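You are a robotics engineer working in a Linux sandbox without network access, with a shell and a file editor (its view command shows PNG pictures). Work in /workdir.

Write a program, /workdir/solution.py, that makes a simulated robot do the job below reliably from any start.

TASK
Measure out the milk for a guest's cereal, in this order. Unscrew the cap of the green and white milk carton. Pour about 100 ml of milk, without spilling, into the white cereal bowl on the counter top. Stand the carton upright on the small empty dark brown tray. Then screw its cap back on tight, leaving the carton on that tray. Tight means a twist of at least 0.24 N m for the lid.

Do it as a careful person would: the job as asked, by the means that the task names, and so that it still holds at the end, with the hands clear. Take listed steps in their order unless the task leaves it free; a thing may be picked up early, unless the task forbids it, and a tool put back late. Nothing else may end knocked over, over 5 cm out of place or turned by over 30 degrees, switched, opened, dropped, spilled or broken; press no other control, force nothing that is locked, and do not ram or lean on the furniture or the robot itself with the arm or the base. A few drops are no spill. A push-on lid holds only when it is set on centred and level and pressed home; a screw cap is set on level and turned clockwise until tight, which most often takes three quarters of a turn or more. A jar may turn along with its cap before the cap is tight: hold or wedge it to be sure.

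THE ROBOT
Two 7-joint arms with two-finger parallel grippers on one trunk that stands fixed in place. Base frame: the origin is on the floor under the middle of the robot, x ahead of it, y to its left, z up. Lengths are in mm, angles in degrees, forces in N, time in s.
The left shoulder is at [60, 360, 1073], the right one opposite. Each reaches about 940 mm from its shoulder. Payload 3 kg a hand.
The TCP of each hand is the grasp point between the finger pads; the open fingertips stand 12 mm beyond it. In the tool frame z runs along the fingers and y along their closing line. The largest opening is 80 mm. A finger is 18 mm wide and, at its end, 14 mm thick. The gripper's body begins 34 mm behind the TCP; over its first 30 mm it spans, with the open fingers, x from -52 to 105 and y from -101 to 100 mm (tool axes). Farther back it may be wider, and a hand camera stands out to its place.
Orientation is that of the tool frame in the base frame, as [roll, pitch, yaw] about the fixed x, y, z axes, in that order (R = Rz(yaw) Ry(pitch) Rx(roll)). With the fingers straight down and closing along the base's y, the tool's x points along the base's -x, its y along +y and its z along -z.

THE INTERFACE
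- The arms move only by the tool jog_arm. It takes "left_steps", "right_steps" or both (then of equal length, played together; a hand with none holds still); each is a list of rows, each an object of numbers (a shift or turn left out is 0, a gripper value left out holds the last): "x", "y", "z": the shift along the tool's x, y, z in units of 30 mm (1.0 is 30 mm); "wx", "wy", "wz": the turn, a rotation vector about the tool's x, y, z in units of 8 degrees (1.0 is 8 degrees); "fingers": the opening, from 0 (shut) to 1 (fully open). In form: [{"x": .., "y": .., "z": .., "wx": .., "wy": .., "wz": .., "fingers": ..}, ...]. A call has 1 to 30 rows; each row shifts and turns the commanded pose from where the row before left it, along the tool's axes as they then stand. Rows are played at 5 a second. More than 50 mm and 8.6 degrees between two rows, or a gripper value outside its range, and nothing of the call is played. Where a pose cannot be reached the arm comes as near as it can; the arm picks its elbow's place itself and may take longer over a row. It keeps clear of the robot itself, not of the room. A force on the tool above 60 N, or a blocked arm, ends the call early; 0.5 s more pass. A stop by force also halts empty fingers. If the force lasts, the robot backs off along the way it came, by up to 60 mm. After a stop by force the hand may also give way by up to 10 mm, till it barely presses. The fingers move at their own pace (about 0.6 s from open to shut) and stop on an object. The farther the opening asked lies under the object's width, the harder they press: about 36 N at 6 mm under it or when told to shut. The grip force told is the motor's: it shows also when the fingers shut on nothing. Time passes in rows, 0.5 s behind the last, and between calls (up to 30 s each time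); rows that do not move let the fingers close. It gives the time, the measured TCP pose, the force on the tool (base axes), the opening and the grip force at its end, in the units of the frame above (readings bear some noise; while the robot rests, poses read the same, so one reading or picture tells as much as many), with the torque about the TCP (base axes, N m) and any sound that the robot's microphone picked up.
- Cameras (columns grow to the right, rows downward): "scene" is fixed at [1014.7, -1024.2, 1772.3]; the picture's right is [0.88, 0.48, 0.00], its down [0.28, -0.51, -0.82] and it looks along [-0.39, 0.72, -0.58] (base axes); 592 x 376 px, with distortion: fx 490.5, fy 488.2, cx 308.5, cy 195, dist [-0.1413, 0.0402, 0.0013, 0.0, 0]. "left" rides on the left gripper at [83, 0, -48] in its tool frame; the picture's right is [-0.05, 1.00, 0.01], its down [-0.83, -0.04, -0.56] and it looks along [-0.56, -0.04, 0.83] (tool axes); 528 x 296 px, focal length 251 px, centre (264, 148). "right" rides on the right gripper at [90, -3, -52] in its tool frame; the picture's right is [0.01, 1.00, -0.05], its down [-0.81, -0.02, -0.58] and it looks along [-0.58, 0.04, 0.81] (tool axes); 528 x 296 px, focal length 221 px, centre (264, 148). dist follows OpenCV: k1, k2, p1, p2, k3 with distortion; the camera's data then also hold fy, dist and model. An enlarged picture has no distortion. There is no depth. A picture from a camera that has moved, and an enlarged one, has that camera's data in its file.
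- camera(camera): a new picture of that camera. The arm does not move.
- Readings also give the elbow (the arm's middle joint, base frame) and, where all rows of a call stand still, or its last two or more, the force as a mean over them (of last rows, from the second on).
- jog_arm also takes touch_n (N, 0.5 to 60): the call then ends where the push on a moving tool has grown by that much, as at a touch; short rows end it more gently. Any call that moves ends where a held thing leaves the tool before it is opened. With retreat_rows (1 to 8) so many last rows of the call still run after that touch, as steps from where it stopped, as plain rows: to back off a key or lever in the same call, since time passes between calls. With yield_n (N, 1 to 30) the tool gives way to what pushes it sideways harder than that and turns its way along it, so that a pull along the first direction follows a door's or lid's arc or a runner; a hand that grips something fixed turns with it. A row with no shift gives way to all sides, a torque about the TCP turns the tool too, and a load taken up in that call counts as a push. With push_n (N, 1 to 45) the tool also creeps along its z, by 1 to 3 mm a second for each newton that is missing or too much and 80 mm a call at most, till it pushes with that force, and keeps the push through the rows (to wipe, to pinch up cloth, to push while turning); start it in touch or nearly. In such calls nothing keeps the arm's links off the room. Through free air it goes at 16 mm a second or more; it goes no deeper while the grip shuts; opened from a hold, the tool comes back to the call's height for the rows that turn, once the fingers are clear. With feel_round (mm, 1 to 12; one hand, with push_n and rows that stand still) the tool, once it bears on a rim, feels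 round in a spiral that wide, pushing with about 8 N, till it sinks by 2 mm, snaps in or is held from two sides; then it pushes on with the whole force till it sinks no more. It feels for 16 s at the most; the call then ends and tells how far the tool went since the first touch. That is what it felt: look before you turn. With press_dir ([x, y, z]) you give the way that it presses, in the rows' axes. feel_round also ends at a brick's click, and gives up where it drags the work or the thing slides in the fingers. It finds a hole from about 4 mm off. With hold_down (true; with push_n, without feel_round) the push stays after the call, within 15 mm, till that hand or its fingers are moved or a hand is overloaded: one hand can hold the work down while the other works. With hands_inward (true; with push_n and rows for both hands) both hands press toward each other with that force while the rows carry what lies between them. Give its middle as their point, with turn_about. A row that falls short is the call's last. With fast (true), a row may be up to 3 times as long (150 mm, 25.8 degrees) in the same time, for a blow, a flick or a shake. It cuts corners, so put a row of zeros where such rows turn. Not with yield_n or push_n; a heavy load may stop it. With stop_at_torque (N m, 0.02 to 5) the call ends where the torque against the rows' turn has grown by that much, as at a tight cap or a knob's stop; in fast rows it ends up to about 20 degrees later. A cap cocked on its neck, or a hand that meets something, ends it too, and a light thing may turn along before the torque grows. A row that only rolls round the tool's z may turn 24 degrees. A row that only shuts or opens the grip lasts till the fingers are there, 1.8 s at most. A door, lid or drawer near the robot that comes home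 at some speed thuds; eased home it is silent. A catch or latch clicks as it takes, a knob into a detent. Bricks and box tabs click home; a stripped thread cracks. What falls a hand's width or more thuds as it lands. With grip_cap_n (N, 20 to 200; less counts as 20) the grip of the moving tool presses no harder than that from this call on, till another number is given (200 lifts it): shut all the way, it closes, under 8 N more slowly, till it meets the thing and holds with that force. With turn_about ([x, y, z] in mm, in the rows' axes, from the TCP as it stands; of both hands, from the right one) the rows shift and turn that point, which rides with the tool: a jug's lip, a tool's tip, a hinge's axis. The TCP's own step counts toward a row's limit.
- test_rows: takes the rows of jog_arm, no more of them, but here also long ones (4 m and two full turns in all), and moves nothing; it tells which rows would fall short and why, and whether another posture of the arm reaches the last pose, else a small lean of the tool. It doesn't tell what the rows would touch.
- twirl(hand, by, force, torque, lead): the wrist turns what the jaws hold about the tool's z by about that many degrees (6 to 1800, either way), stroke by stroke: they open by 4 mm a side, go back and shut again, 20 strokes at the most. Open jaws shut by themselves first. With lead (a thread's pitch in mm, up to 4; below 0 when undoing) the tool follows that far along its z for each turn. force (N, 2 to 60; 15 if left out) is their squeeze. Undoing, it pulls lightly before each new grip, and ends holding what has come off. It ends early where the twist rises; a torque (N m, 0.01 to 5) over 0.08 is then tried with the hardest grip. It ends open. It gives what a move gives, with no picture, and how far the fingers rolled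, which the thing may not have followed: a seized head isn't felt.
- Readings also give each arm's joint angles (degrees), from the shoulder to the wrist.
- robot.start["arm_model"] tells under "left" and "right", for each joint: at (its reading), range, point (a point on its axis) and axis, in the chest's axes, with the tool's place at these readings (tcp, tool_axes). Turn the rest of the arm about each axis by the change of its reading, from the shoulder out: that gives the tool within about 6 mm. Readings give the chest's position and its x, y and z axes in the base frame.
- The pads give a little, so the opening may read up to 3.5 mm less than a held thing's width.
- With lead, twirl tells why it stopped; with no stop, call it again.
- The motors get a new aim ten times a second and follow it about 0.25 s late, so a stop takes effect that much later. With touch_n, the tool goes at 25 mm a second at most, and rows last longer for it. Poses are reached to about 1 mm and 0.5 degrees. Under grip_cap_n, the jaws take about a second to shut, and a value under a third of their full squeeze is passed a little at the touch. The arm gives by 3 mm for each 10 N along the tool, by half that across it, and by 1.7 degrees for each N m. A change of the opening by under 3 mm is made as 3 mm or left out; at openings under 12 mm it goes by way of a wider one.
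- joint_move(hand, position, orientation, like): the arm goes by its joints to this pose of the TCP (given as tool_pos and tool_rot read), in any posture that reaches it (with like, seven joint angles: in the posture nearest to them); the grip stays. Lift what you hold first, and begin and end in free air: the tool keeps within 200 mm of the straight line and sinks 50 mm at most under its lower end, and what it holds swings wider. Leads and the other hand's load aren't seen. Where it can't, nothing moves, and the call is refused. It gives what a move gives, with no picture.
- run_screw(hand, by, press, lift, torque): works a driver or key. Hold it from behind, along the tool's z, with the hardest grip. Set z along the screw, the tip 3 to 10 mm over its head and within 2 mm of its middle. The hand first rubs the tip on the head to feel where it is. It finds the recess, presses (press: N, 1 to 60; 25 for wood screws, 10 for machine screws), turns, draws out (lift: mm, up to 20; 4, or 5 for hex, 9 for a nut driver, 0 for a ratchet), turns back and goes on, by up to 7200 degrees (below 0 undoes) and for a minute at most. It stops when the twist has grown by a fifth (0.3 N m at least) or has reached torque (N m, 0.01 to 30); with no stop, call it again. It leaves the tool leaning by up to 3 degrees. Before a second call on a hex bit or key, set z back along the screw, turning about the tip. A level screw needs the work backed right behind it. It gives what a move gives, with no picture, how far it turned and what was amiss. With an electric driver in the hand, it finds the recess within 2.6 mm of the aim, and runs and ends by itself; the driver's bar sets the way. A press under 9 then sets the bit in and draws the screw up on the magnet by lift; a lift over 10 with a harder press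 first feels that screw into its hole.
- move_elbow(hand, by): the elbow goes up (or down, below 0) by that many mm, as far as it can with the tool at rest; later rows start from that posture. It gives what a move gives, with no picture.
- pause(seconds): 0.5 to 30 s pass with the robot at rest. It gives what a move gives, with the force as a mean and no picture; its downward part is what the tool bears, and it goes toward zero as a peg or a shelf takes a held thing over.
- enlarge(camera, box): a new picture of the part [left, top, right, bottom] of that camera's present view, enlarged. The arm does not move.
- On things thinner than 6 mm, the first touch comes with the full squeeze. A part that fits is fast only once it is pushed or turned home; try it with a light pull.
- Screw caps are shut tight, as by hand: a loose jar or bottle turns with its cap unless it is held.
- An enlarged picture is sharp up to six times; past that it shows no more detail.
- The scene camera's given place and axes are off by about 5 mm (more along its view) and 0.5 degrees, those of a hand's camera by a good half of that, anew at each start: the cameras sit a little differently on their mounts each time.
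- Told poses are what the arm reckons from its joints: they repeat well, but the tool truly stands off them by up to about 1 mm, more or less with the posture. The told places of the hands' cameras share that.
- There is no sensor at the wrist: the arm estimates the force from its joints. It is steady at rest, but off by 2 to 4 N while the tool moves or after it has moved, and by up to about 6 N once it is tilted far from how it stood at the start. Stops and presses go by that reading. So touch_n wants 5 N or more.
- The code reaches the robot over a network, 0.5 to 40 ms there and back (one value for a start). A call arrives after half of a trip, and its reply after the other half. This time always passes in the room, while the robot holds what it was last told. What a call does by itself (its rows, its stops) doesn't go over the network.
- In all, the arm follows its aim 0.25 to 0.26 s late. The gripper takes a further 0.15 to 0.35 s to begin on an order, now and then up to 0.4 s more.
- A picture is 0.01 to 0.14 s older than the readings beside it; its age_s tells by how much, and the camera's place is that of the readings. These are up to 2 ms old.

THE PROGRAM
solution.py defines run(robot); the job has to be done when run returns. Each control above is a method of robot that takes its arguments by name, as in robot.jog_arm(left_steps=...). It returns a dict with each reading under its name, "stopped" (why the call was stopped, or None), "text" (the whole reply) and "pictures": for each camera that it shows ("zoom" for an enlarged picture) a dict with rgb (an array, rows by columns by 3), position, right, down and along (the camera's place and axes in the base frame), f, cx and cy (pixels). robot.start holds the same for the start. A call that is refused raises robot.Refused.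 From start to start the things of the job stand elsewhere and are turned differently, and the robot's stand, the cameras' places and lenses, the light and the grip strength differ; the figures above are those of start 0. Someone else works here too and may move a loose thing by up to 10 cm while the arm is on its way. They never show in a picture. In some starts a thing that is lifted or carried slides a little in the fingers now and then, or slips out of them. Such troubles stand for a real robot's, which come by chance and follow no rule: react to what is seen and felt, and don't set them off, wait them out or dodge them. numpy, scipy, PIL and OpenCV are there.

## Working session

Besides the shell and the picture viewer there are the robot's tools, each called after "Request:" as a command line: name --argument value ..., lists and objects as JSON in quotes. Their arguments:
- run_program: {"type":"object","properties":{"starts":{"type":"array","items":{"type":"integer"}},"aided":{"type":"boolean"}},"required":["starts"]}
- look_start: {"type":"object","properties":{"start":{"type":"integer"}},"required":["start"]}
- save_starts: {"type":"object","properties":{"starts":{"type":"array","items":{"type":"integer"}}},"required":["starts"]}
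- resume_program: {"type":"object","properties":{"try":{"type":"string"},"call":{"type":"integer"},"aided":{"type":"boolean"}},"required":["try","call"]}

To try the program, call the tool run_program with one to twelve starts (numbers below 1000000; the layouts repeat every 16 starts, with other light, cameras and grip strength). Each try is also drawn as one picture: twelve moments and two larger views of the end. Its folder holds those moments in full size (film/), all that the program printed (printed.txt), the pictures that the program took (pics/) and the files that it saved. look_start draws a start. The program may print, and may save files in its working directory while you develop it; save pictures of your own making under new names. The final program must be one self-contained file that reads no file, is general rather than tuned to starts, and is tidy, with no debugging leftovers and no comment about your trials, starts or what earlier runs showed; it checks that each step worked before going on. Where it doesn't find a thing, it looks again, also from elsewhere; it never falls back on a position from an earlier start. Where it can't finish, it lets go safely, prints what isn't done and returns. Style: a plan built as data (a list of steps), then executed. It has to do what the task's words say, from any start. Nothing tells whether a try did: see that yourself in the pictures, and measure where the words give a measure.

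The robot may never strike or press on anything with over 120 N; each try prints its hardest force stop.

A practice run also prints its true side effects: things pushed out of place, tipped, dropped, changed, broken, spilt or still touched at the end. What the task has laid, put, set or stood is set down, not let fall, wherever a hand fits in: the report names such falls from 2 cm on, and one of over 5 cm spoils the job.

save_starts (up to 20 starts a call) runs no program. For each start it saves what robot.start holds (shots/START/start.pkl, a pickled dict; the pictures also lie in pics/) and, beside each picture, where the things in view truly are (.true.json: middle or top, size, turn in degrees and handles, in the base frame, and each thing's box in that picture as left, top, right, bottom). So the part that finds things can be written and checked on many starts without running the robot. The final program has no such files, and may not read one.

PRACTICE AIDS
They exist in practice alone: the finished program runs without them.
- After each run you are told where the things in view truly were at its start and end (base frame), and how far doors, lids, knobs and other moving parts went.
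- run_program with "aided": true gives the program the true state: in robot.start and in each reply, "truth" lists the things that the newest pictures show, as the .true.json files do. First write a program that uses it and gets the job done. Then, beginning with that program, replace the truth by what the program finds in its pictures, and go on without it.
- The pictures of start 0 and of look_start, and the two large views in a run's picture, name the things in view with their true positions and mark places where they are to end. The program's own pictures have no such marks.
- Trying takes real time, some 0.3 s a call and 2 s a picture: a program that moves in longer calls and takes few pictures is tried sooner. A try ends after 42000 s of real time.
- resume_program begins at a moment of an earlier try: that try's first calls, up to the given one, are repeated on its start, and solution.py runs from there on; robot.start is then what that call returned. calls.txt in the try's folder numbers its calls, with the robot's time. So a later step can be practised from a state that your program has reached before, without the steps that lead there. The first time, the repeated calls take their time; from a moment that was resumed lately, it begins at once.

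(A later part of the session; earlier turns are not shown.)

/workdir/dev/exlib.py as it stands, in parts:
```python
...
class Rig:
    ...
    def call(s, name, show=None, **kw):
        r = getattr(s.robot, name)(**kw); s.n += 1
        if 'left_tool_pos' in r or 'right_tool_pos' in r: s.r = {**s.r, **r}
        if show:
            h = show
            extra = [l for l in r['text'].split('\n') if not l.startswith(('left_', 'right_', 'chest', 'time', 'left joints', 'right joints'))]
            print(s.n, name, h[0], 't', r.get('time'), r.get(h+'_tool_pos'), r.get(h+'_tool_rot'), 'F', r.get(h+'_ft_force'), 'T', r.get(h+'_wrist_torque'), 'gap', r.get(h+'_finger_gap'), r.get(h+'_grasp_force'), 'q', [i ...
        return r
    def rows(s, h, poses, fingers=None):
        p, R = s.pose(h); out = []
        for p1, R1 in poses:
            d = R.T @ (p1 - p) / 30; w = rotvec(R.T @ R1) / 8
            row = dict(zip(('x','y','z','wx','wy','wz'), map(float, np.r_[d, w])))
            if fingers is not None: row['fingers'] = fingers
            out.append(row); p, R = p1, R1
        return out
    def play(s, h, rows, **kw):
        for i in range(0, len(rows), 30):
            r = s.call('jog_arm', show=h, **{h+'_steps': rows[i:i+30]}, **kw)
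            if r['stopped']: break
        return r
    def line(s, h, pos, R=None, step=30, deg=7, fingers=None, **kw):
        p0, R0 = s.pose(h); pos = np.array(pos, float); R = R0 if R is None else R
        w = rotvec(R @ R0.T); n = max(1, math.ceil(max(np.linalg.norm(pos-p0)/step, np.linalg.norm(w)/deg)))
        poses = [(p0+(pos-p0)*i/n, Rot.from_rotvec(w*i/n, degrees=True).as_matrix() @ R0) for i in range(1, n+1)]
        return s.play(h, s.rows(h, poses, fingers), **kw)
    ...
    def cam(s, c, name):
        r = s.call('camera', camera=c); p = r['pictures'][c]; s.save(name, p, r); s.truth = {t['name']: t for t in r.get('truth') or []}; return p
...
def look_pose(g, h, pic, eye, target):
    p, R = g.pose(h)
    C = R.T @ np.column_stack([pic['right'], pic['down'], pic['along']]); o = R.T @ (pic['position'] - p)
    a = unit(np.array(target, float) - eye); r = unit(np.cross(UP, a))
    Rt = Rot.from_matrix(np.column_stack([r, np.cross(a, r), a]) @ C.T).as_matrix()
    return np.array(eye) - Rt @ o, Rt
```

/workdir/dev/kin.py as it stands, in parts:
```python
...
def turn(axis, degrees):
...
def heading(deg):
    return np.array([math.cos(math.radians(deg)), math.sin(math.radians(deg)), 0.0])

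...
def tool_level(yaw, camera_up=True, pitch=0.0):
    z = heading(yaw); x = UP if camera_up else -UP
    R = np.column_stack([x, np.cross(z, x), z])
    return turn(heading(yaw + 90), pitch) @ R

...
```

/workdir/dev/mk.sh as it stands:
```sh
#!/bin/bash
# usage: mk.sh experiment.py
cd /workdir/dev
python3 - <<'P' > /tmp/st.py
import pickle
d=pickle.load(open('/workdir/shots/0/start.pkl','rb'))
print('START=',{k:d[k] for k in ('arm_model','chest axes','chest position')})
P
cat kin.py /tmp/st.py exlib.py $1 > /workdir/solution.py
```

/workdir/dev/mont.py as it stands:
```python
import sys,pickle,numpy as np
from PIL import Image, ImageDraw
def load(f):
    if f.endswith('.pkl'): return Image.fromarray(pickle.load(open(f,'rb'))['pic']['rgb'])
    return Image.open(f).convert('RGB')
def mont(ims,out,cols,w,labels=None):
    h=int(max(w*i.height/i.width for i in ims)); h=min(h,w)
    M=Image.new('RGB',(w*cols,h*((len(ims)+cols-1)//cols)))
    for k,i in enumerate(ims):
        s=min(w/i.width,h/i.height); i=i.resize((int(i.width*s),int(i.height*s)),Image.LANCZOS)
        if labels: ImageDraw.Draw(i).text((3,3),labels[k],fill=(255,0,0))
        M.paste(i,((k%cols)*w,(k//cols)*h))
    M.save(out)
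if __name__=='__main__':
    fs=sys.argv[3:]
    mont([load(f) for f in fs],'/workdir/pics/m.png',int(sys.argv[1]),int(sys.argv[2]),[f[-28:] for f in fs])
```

Request:
resume_program --try "runs/003_start0" --call 37 --aided true

```text
start 0: the program ran to its end; ended at 147 s after 87 calls; force stops 0; side effects: open milk is still touched; open milk/cap is still touched; picture: runs/004_start0/film.png
truly, at the start (base frame, mm): milk carton middle [582.0, -145.0, 1000.0], turned -30.0 degrees; cereal bowl middle [772.0, -278.0, 913.0], turned 79.0 degrees; bill tray middle [554.0, 214.0, 890.0], turned -77.0 degrees; lid middle [582.0, -145.0, 1115.0], turned -30.0 degrees
truly, at the end (base frame, mm): milk carton middle [671.0, -380.0, 1030.0], turned -45.0 degrees; cereal bowl middle [772.0, -278.0, 913.0], turned 79.0 degrees; bill tray middle [554.0, 214.0, 890.0], turned -77.0 degrees; lid middle [661.0, -62.0, 1231.0], turned 133.0 degrees; single dispenser knob middle [916.0, -434.0, 1076.0], turned to -0.0 degrees (shut 0.0, open 360.0); single cereal dispenser middle [986.0, -406.0, 1021.0], turned -67.0 degrees; hopper lid middle [790.0, 24.0, 910.0], turned -49.0 degrees; single cereal hopper middle [976.0, -410.0, 1221.0], turned -67.0 degrees; hopper lid middle [790.0, 24.0, 894.0], turned -49.0 degrees; hopper lid middle [979.0, -141.0, 894.0], turned -83.0 degrees
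truly, parts that move: single dispenser knob turns from 0 (shut) to 360 (open) degrees: -0 at the start, -0 to -0 on the way, -0 at the end
.6] F [2.8, 2.8, -6.7] T [0.19, 0.11, -0.13] gap 66.2 35.7 q [51, 18, -39, 130, -111, 64, -100]  
       [3.0, 2.8, -6.7] [0.19, 0.13, -0.14] []
54 jog_arm r t 118.9 [670.4, -372.5, 1017.5] [90.2, -16.0, 45.2] F [2.8, 4.1, -7.0] T [0.21, 0.2, -0.25] gap 66.2 36.2 q [51, 18, -39, 130, -112, 63, -101]  
       [2.8, 4.2, -6.9] [0.21, 0.2, -0.27] []
57 jog_arm r t 121.2 [670.5, -372.8, 1017.6] [89.7, -13.5, 45.3] F [3.0, 3.6, -6.7] T [0.21, 0.12, -0.24] gap 66.2 36.2 q [51, 18, -40, 130, -112, 64, -104]  
       [3.0, 3.4, -6.8] [0.2, 0.14, -0.25] []
60 jog_arm r t 123.6 [669.1, -373.5, 1018.3] [90.2, -12.2, 44.7] F [2.7, 4.5, -6.6] T [0.19, 0.21, -0.35] gap 66.2 35.7 q [51, 18, -40, 130, -112, 64, -106]  
       [2.7, 4.5, -6.6] [0.21, 0.21, -0.34] []
63 jog_arm r t 125.9 [669.0, -373.7, 1017.8] [89.9, -10.0, 45.2] F [3.3, 4.6, -6.8] T [0.12, 0.27, -0.2] gap 66.2 36.3 q [51, 18, -40, 131, -112, 64, -107]  
       [3.2, 4.5, -6.7] [0.12, 0.27, -0.2] []
66 jog_arm r t 128.2 [667.5, -374.8, 1018.3] [90.1, -8.1, 44.7] F [3.4, 4.5, -6.9] T [0.1, 0.31, -0.29] gap 66.2 36.1 q [51, 17, -40, 131, -112, 64, -109]  
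       [3.5, 4.5, -6.7] [0.09, 0.31, -0.29] []
69 jog_arm r t 130.5 [667.5, -375.1, 1017.8] [89.8, -5.8, 45.2] F [3.4, 4.5, -6.0] T [0.09, 0.38, -0.33] gap 66.2 35.8 q [52, 17, -40, 131, -112, 64, -111]  
       [3.4, 4.5, -5.6] [0.09, 0.38, -0.34] []
72 jog_arm r t 132.8 [668.2, -375.2, 1018.1] [90.2, -3.9, 45.1] F [3.4, 4.5, -5.2] T [0.11, 0.28, -0.33] gap 66.2 36.5 q [52, 17, -40, 131, -112, 63, -113]  
       [3.4, 4.8, -4.8] [0.1, 0.27, -0.34] []
75 jog_arm r t 135.1 [668.2, -375.6, 1017.9] [90.0, -1.8, 44.7] F [3.1, 4.0, -5.8] T [0.0, 0.28, -0.17] gap 66.2 35.5 q [52, 18, -40, 131, -112, 64, -116]  
       [2.6, 3.8, -5.2] [0.02, 0.26, -0.1] []
78 jog_arm r t 137.4 [667.4, -374.9, 1018.1] [90.0, -0.2, 45.1] F [3.1, 3.9, -4.7] T [0.09, 0.17, -0.19] gap 66.2 36.2 q [52, 17, -40, 131, -112, 64, -117]  
       [3.0, 3.9, -4.3] [0.09, 0.17, -0.18] []
81 jog_arm r t 139.8 [667.2, -375.6, 1017.5] [89.9, 2.4, 45.1] F [2.8, 3.1, -4.1] T [0.04, 0.3, -0.18] gap 65.9 35.6 q [52, 18, -40, 131, -112, 64, -119]  
       [2.8, 3.0, -3.7] [0.04, 0.28, -0.19] []
85 jog_arm r t 145.1 [667.2, -376.4, 1018.5] [40.2, -89.9, 94.8] F [2.0, 4.5, -3.3] T [0.07, 0.32, -0.26] gap 65.9 35.7 q [48, 16, -36, 131, -113, 65, -28]  
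86 pause r t 146.6 [667.1, -376.0, 1018.7] [2.3, -90.0, 132.7] F [1.5, 4.1, -3.4] T [0.0, 0.3, -0.22] gap 65.9 35.6 q [48, 16, -36, 131, -113, 65, -28]
```

```bash
cd /workdir/runs/004_start0; head -12 printed.txt | cut -c1-170; sed -n '13,40p' printed.txt | grep '^  '; python3 /workdir/dev/mont.py 3 528 z60.pkl z80.pkl z82.pkl z84.pkl z86.pkl z88.pkl z92.pkl sz.pkl end.pkl
```

```text
1 jog_arm l t 68.4 [540.4, 49.0, 1259.7] [-179.9, -0.4, 139.9] F [0.8, 0.3, -0.3] T [0.12, 0.01, -0.09] gap 26.3 35.7 q [30, 4, 4, 86, 0, 91, -7]  
3 pause r t 69.9 [576.7, -142.8, 988.9] [12.0, -89.9, 138.0] F [2.2, 3.0, 0.7] T [0.02, 0.19, -0.15] gap 65.9 35.8 q [65, 16, -23, 135, -103, 76, -28]  
4 jog_arm r t 71.5 [576.7, -143.0, 1028.8] [-79.5, -90.0, -130.5] F [1.8, 3.0, -7.8] T [0.04, 0.12, -0.12] gap 65.9 36.2 q [65, 10, -24, 136, -103, 76, -33]  
5 pause r t 73.0 [576.7, -142.9, 1028.6] [-98.9, -90.0, -111.0] F [1.6, 2.8, -8.0] T [0.02, 0.13, -0.11] gap 65.9 36.0 q [65, 10, -24, 136, -103, 76, -33]  
6 jog_arm r t 74.5 [577.0, -142.5, 1019.7] [89.4, -90.0, 60.7] F [1.9, 4.0, -6.7] T [0.05, 0.11, -0.01] gap 65.9 35.9 q [64, 12, -23, 136, -103, 76, -32]  
7 pause r t 76.0 [577.0, -142.4, 1019.7] [-99.7, -90.0, -110.3] F [2.0, 3.8, -6.6] T [0.05, 0.13, 0.0] gap 65.9 36.2 q [64, 12, -23, 136, -103, 76, -32]  
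8 jog_arm r t 77.4 [576.6, -142.7, 1028.5] [77.2, -90.0, 72.9] F [3.1, 2.8, -8.3] T [-0.03, 0.14, -0.07] gap 65.9 36.1 q [64, 10, -23, 136, -103, 76, -32]  
9 pause r t 78.9 [576.6, -142.8, 1028.4] [-99.3, -90.0, -110.6] F [2.8, 2.7, -8.4] T [-0.03, 0.13, -0.09] gap 65.9 35.9 q [64, 10, -23, 136, -103, 76, -32]  
10 jog_arm r t 82.0 [666.2, -376.4, 1028.4] [126.3, -89.8, 8.6] F [3.0, 4.3, -7.2] T [-0.04, 0.23, -0.16] gap 65.9 35.8 q [49, 15, -37, 131, -113, 65, -29]  
11 jog_arm l t 84.2 [661.4, -62.0, 1233.8] [179.8, 6.7, 122.2] F [0.1, -0.7, 0.5] T [0.15, -0.07, 0.07] gap 26.3 35.8 q [33, 47, 6, 24, -2, 103, -22]  ['left hand out of 
12 jog_arm r t 87.8 [679.8, -363.3, 1018.2] [89.8, -45.2, 45.3] F [1.6, 0.4, -6.3] T [0.09, 0.17, 0.16] gap 65.9 36.0 q [50, 19, -38, 128, -111, 64, -73]  
15 jog_arm r t 88.6 [679.6, -362.3, 1018.2] [90.2, -41.9, 44.5] F [2.6, 1.2, -6.8] T [0.14, 0.07, 0.1] gap 65.9 35.8 q [50, 19, -38, 128, -110, 64, -77]  
       [2.7, 1.3, -6.9] [0.14, 0.07, 0.11] []
       [3.1, 2.7, -5.4] [0.25, 0.36, -0.14] []
       [2.3, 2.0, -5.9] [0.14, 0.35, -0.02] []
       [2.9, 2.0, -5.8] [0.24, 0.2, 0.02] []
       [2.2, 2.3, -6.3] [0.2, 0.22, -0.07] []
       [1.7, 2.1, -6.6] [0.16, 0.15, -0.01] []
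       [1.9, 2.2, -6.5] [0.19, 0.14, -0.1] []
       [2.0, 1.7, -6.2] [0.26, 0.2, -0.07] []
       [1.6, 2.8, -6.1] [0.15, 0.22, -0.03] []
       [2.1, 2.9, -5.7] [0.38, 0.31, -0.09] []
       [2.7, 3.5, -6.8] [0.25, 0.1, -0.14] []
       [2.8, 3.2, -6.7] [0.24, 0.19, -0.17] []
       [3.0, 2.8, -6.7] [0.19, 0.13, -0.14] []
       [2.8, 4.2, -6.9] [0.21, 0.2, -0.27] []
```

View /workdir/pics/m.png

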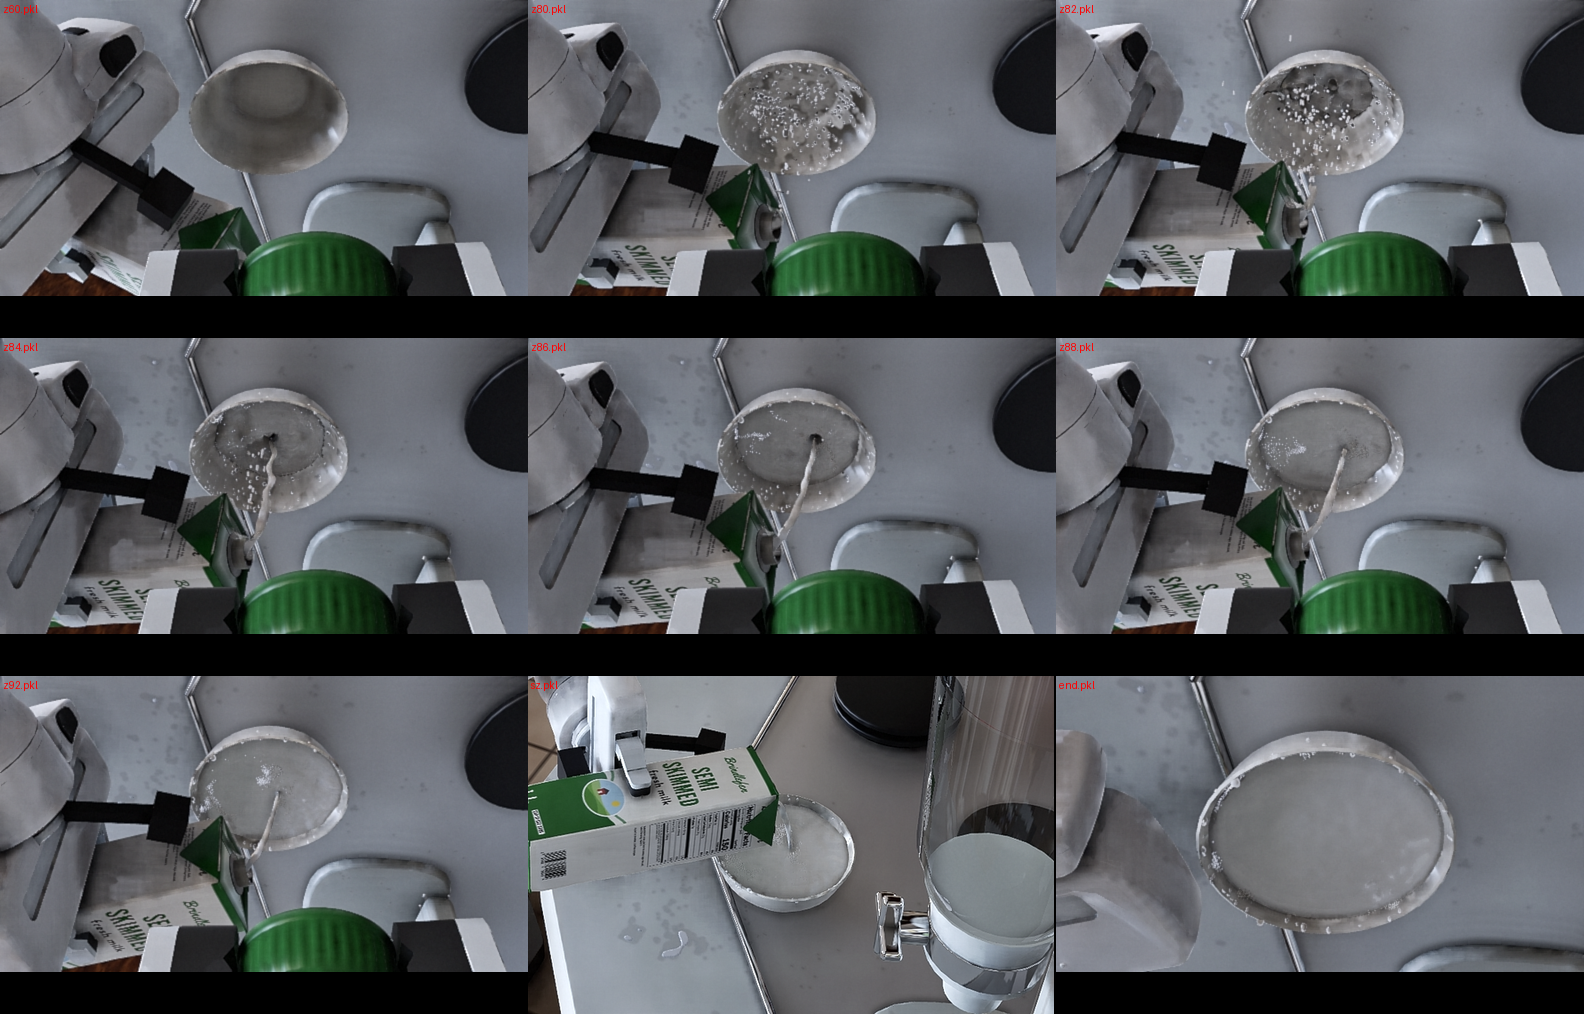

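```bash
cd /workdir/runs/004_start0; grep 'out of' printed.txt | cut -c150-; python3 /workdir/dev/mont.py 3 528 z48.pkl z52.pkl z56.pkl z64.pkl z70.pkl z72.pkl z74.pkl z76.pkl z78.pkl
```

```text
  ['left hand out of reach, approached as far as the arm can: row 7 (row 7: the arm is stretched; short by 27.0 mm and 3.0 degrees)']
```

View /workdir/pics/m.png

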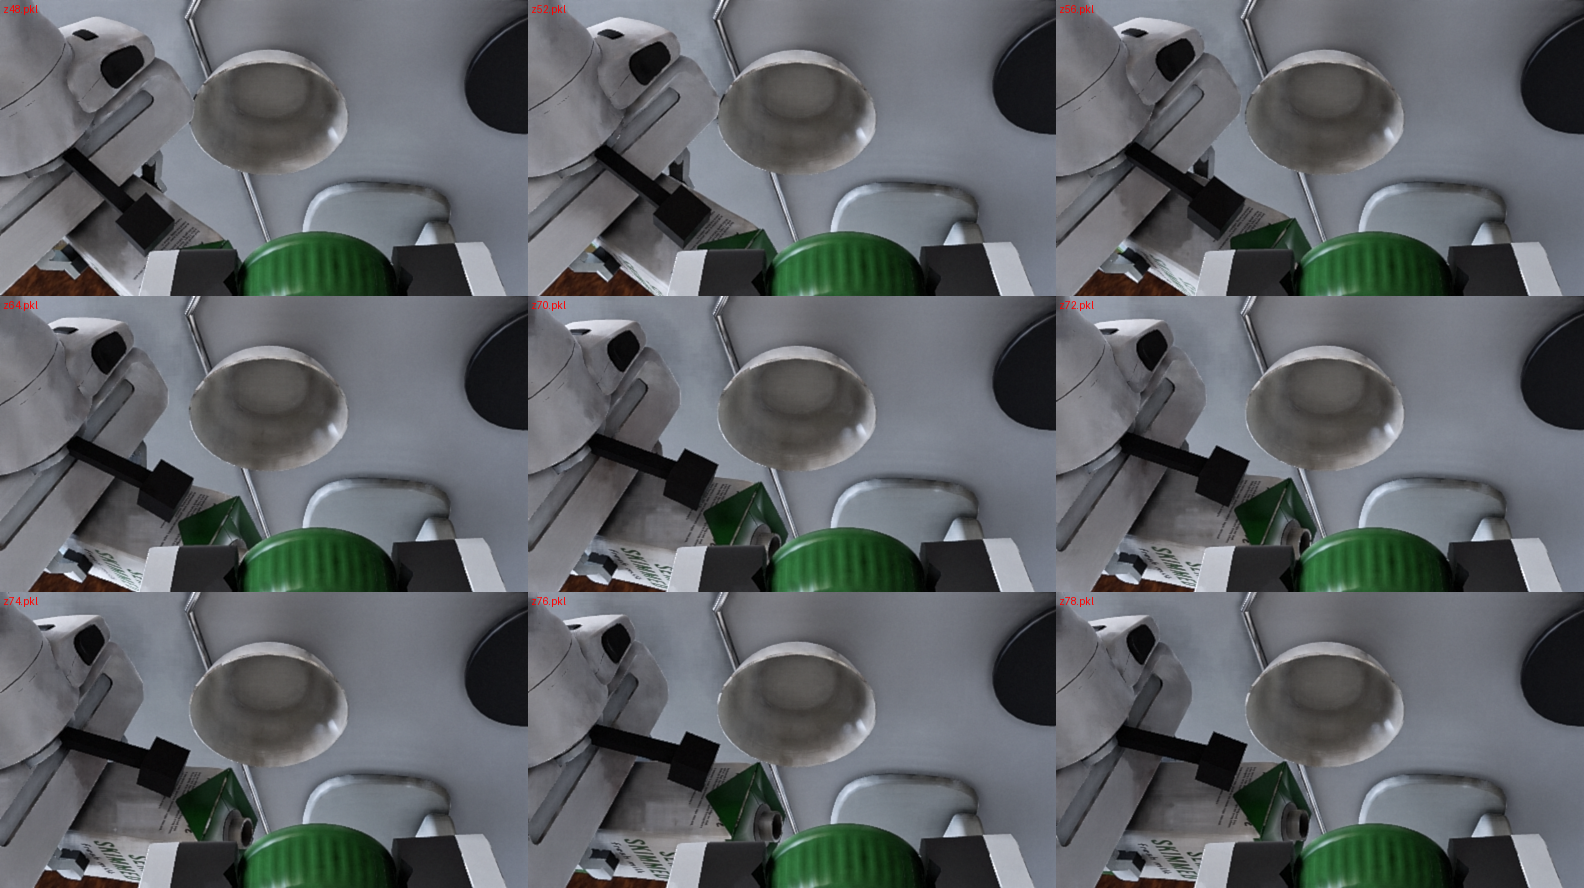

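```bash
cd /workdir/dev && cat > e4.py <<'E'
def run(robot):
    g = Rig(robot)
    bowl = np.array([772, -278, 915.])
    p = g.cam('left', 'a')
    psi = -45; d = heading(psi + 90); R0 = tool_level(psi)
    def pose(t):
        R = turn(heading(psi), -t) @ R0
        xy = bowl - 15*d - 127*d - 5*heading(psi)
        return np.array([xy[0], xy[1], 1003. + 20*max(0, 1-t/60)]), R
    g.line('left', *look_pose(g, 'left', p, np.array([660, -40, 1230.]), bowl + [0,0,110]))
    g.play('right', g.rows('right', [pose(t) for t in range(5, 66, 5)]))
    p = g.cam('left', 'b')
    def roll(a, n=1):
        g.call('jog_arm', right_steps=[{'wz': -a/8/n}]*n)
    def weigh(n, sec=1):
        F = np.array([(lambda r: r['right_ft_force'] + r['right_wrist_torque'])(g.call('pause', seconds=sec)) for _ in range(n)])
        tilt = math.degrees(math.acos(g.pose('right')[1][2,0]))
        print(g.n, g.r['time'], round(tilt,2), g.r['right_joint angles'], np.round(F.mean(0),2), F[:,2])
    weigh(8); weigh(4, 5)
    for a in (2, 2, 2, 0.5, 0.5, 0.5, 0.5, -4, 4, -4, 4, -8, 8):
        roll(a); weigh(4, 2)
E
./mk.sh e4.py; sed -n 46,49p ../runs/004_start0/calls.txt
```

```text
46 78.9 s pause
47 82.0 s jog_arm
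48 84.2 s jog_arm
49 87.8 s jog_arm
```

Request:
resume_program --try "runs/004_start0" --call 47 --aided true

```text
start 0: the program ran to its end; ended at 264 s after 81 calls; force stops 0; side effects: open milk tipped; open milk is still touched; open milk/cap is still touched; picture: runs/005_start0/film.png
truly, at the start (base frame, mm): milk carton middle [582.0, -145.0, 1000.0], turned -30.0 degrees; cereal bowl middle [772.0, -278.0, 913.0], turned 79.0 degrees; bill tray middle [554.0, 214.0, 890.0], turned -77.0 degrees; lid middle [582.0, -145.0, 1115.0], turned -30.0 degrees
truly, at the end (base frame, mm): milk carton middle [680.0, -371.0, 1007.0], turned -45.0 degrees; cereal bowl middle [772.0, -278.0, 913.0], turned 79.0 degrees; bill tray middle [554.0, 214.0, 890.0], turned -77.0 degrees; lid middle [691.0, -107.0, 1211.0], turned 132.0 degrees; single dispenser knob middle [916.0, -434.0, 1076.0], turned to -0.0 degrees (shut 0.0, open 360.0); single cereal dispenser middle [986.0, -406.0, 1021.0], turned -67.0 degrees; hopper lid middle [790.0, 24.0, 910.0], turned -49.0 degrees; hopper lid middle [790.0, 24.0, 894.0], turned -49.0 degrees; single cereal hopper middle [976.0, -410.0, 1221.0], turned -67.0 degrees; hopper lid middle [979.0, -141.0, 894.0], turned -83.0 degrees
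truly, parts that move: single dispenser knob turns from 0 (shut) to 360 (open) degrees: -0 at the start, -0 to -0 on the way, -0 at the end
2 jog_arm l t 84.7 [690.6, -106.7, 1214.5] [-179.7, 16.6, 120.3] F [-0.4, 0.3, 0.2] T [0.14, -0.12, 0.09] gap 26.3 35.0 q [32, 50, 7, 25, 1, 90, -23]  ['left hand out of reach, approached as far as the arm can: row 9 (row 9: the arm is stretched; short by 22.0 mm and 2.0 degrees)']
3 jog_arm r t 88.0 [668.3, -374.5, 1002.3] [90.1, -25.2, 44.9] F [1.7, 0.7, -6.7] T [0.13, 0.27, 0.14] gap 66.2 35.9 q [50, 20, -39, 130, -112, 64, -90]  
12 100.4 64.7 [50.3, 19.8, -38.7, 130.3, -111.8, 63.7, -90.1] [ 1.7   0.7  -6.54  0.16  0.26  0.14] [-6.5 -6.5 -6.5 -6.5 -6.6 -6.5 -6.6 -6.6]
16 122.5 64.7 [50.3, 19.8, -38.7, 130.3, -111.8, 63.7, -90.1] [ 1.72  0.7  -6.57  0.16  0.27  0.15] [-6.6 -6.5 -6.6 -6.6]
21 133.4 66.8 [50.4, 19.8, -38.8, 130.3, -111.8, 63.6, -92.2] [ 1.95  0.23 -6.98  0.18  0.18  0.2 ] [-6.9 -7.  -7.  -7. ]
26 144.2 68.9 [50.6, 19.8, -38.9, 130.5, -111.9, 64.0, -94.1] [ 1.38  0.95 -6.88  0.2   0.19  0.09] [-6.8 -6.9 -6.8 -7. ]
31 155.1 70.9 [50.7, 19.9, -39.0, 130.5, -111.9, 63.9, -96.0] [ 1.52  2.18 -6.35  0.12  0.18 -0.1 ] [-6.4 -6.4 -6.3 -6.3]
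36 166.0 71.2 [50.6, 19.7, -39.0, 130.5, -111.9, 63.7, -96.6] [ 1.58  2.48 -6.4   0.18  0.13 -0.04] [-6.4 -6.4 -6.4 -6.4]
41 176.9 71.7 [50.7, 19.9, -39.0, 130.5, -111.9, 63.9, -96.8] [ 1.1   2.2  -6.6   0.1   0.16  0.02] [-6.6 -6.6 -6.6 -6.6]
46 187.7 72.4 [50.6, 19.9, -39.0, 130.4, -111.9, 63.8, -97.5] [ 1.6   2.55 -6.78  0.12  0.15  0.01] [-6.7 -6.8 -6.8 -6.8]
51 198.6 72.7 [50.6, 19.7, -39.1, 130.4, -111.9, 63.6, -98.1] [ 1.85  2.58 -7.    0.17  0.14 -0.02] [-7. -7. -7. -7.]
56 209.5 69.0 [50.4, 19.9, -38.8, 130.4, -111.9, 64.0, -94.1] [ 1.3   2.95 -6.07  0.12  0.32 -0.06] [-6.1 -6.1 -6.  -6.1]
61 220.4 72.8 [50.6, 19.9, -38.9, 130.4, -111.9, 63.9, -98.0] [ 1.38  1.98 -5.6   0.26  0.17  0.02] [-5.6 -5.6 -5.6 -5.6]
66 231.2 68.9 [50.3, 19.8, -38.6, 130.4, -111.9, 64.1, -94.2] [ 1.52  2.02 -5.43  0.22  0.18  0.02] [-5.4 -5.4 -5.5 -5.4]
71 242.1 72.9 [50.5, 19.8, -38.8, 130.4, -111.9, 64.0, -98.2] [ 1.68  1.98 -5.3   0.16  0.24  0.09] [-5.3 -5.3 -5.3 -5.3]
76 253.0 65.1 [49.9, 19.6, -38.2, 130.4, -111.9, 63.9, -90.6] [ 1.    1.8  -4.28  0.34  0.44  0.03] [-4.3 -4.2 -4.3 -4.3]
81 263.9 72.8 [52.0, 20.3, -40.4, 130.3, -111.6, 63.4, -97.8] [ 0.43  1.9  -4.78  0.18  0.31  0.1 ] [-4.8 -4.8 -4.7 -4.8]
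```

```bash
cd /workdir/runs; for d in 00*; do echo $d; ls -l --time-style=full-iso -tr $d | awk '{print $7,$9}' | cut -c1-8,19- | sed -n '2,200p' | tr '\n' ';' | cut -c1-900; echo; done; ls -l --time-style=full-iso ../dev | awk '{print $7,$9}' | cut -c1-8,19-| tr '\n' ';'
```

```text
002_start0
00:00:00 film.png;00:00:00 calls.txt;02:54:09 solution.py;02:54:13 bowl0.pkl;02:54:14 bowl0z.pkl;02:54:27 pre.pkl;02:54:27 pre_s.pkl;02:54:31 at.pkl;02:54:35 held.pkl;02:54:47 cap-40.pkl;02:54:47 cap-40z.pkl;02:54:55 cap50.pkl;02:54:55 cap50z.pkl;02:55:08 printed.txt;02:55:09 oncap.pkl;02:55:09 oncapz.pkl;02:55:09 oncap_s.pkl;02:55:10 pics;02:55:10 oncap_sz.pkl;02:55:43 film;

003_start0
00:00:00 film.png;00:00:00 calls.txt;02:58:03 solution.py;03:00:25 a.pkl;03:00:25 az.pkl;03:00:29 b.pkl;03:00:29 bz.pkl;03:00:35 c.pkl;03:00:35 printed.txt;03:00:35 cz.pkl;03:00:36 s.pkl;03:00:36 pics;03:00:36 sz.pkl;03:01:16 film;

004_start0
00:00:00 film.png;00:00:00 calls.txt;03:02:14 solution.py;03:04:03 a.pkl;03:04:56 b.pkl;03:04:56 s.pkl;03:05:02 z48.pkl;03:05:08 z50.pkl;03:05:14 z52.pkl;03:05:20 z54.pkl;03:05:26 z56.pkl;03:05:32 z58.pkl;03:05:38 z60.pkl;03:05:44 z62.pkl;03:05:50 z64.pkl;03:05:56 z66.pkl;03:06:01 z68.pkl;03:08:24 z70.pkl;03:11:23 z72.pkl;03:14:23 z74.pkl;03:16:38 z76.pkl;03:17:58 z78.pkl;03:21:02 z80.pkl;03:24:56 z82.pkl;03:29:45 z84.pkl;03:35:04 z86.pkl;03:40:21 z88.pkl;03:46:32 z90.pkl;03:52:24 z92.pkl;03:52:34 sz.pkl;04:00:02 printed.txt;04:00:07 pics;04:00:07 end.pkl;04:05:31 film;

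005_start0
00:00:00 film.png;00:00:00 calls.txt;04:07:31 solution.py;04:08:21 a.pkl;04:08:37 pics;04:08:37 b.pkl;04:44:07 printed.txt;04:44:55 film;

 ;02:53:25 e1.py;02:57:08 e2.py;03:01:52 e3.py;04:06:52 e4.py;03:01:52 exlib.py;02:52:46 kin.py;02:53:25 mk.sh;02:55:58 mont.py;02:52:46 study1.py;
```

```bash
cd /workdir/runs/004_start0; cat > /workdir/dev/ortho.py <<'E'
import pickle,numpy as np,cv2,sys
def L(f): return pickle.load(open(f,'rb'))['pic']
def proj(p, X):
    d = np.array(X, float) - p['position']; z = d @ p['along']
    return np.stack([p['cx'] + p['f']*(d @ p['right'])/z, p['cy'] + p.get('fy', p['f'])*(d @ p['down'])/z], -1)
def ortho(p,c,z,half,res=1.0):
    a=np.arange(half,-half,-res); X,Y=np.meshgrid(a+c[0],a+c[1],indexing='ij')
    uv=proj(p,np.stack([X,Y,np.full_like(X,z)],-1)).astype(np.float32)
    return cv2.remap(p['rgb'],uv[...,0],uv[...,1],cv2.INTER_CUBIC)
E
python3 - <<'E'
import sys; sys.path.insert(0,'/workdir/dev')
from ortho import *; from mont import *
ims=[Image.fromarray(ortho(L(f),(720,-330),885,220,0.9)) for f in ('sz.pkl','z80.pkl','z92.pkl')]
ims+=[Image.fromarray(L(f)['rgb'][20:260,150:390]) for f in ('z80.pkl','z82.pkl','z84.pkl')]
mont(ims,'/workdir/pics/m.png',3,490)
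E
```

```text
(no output)
```

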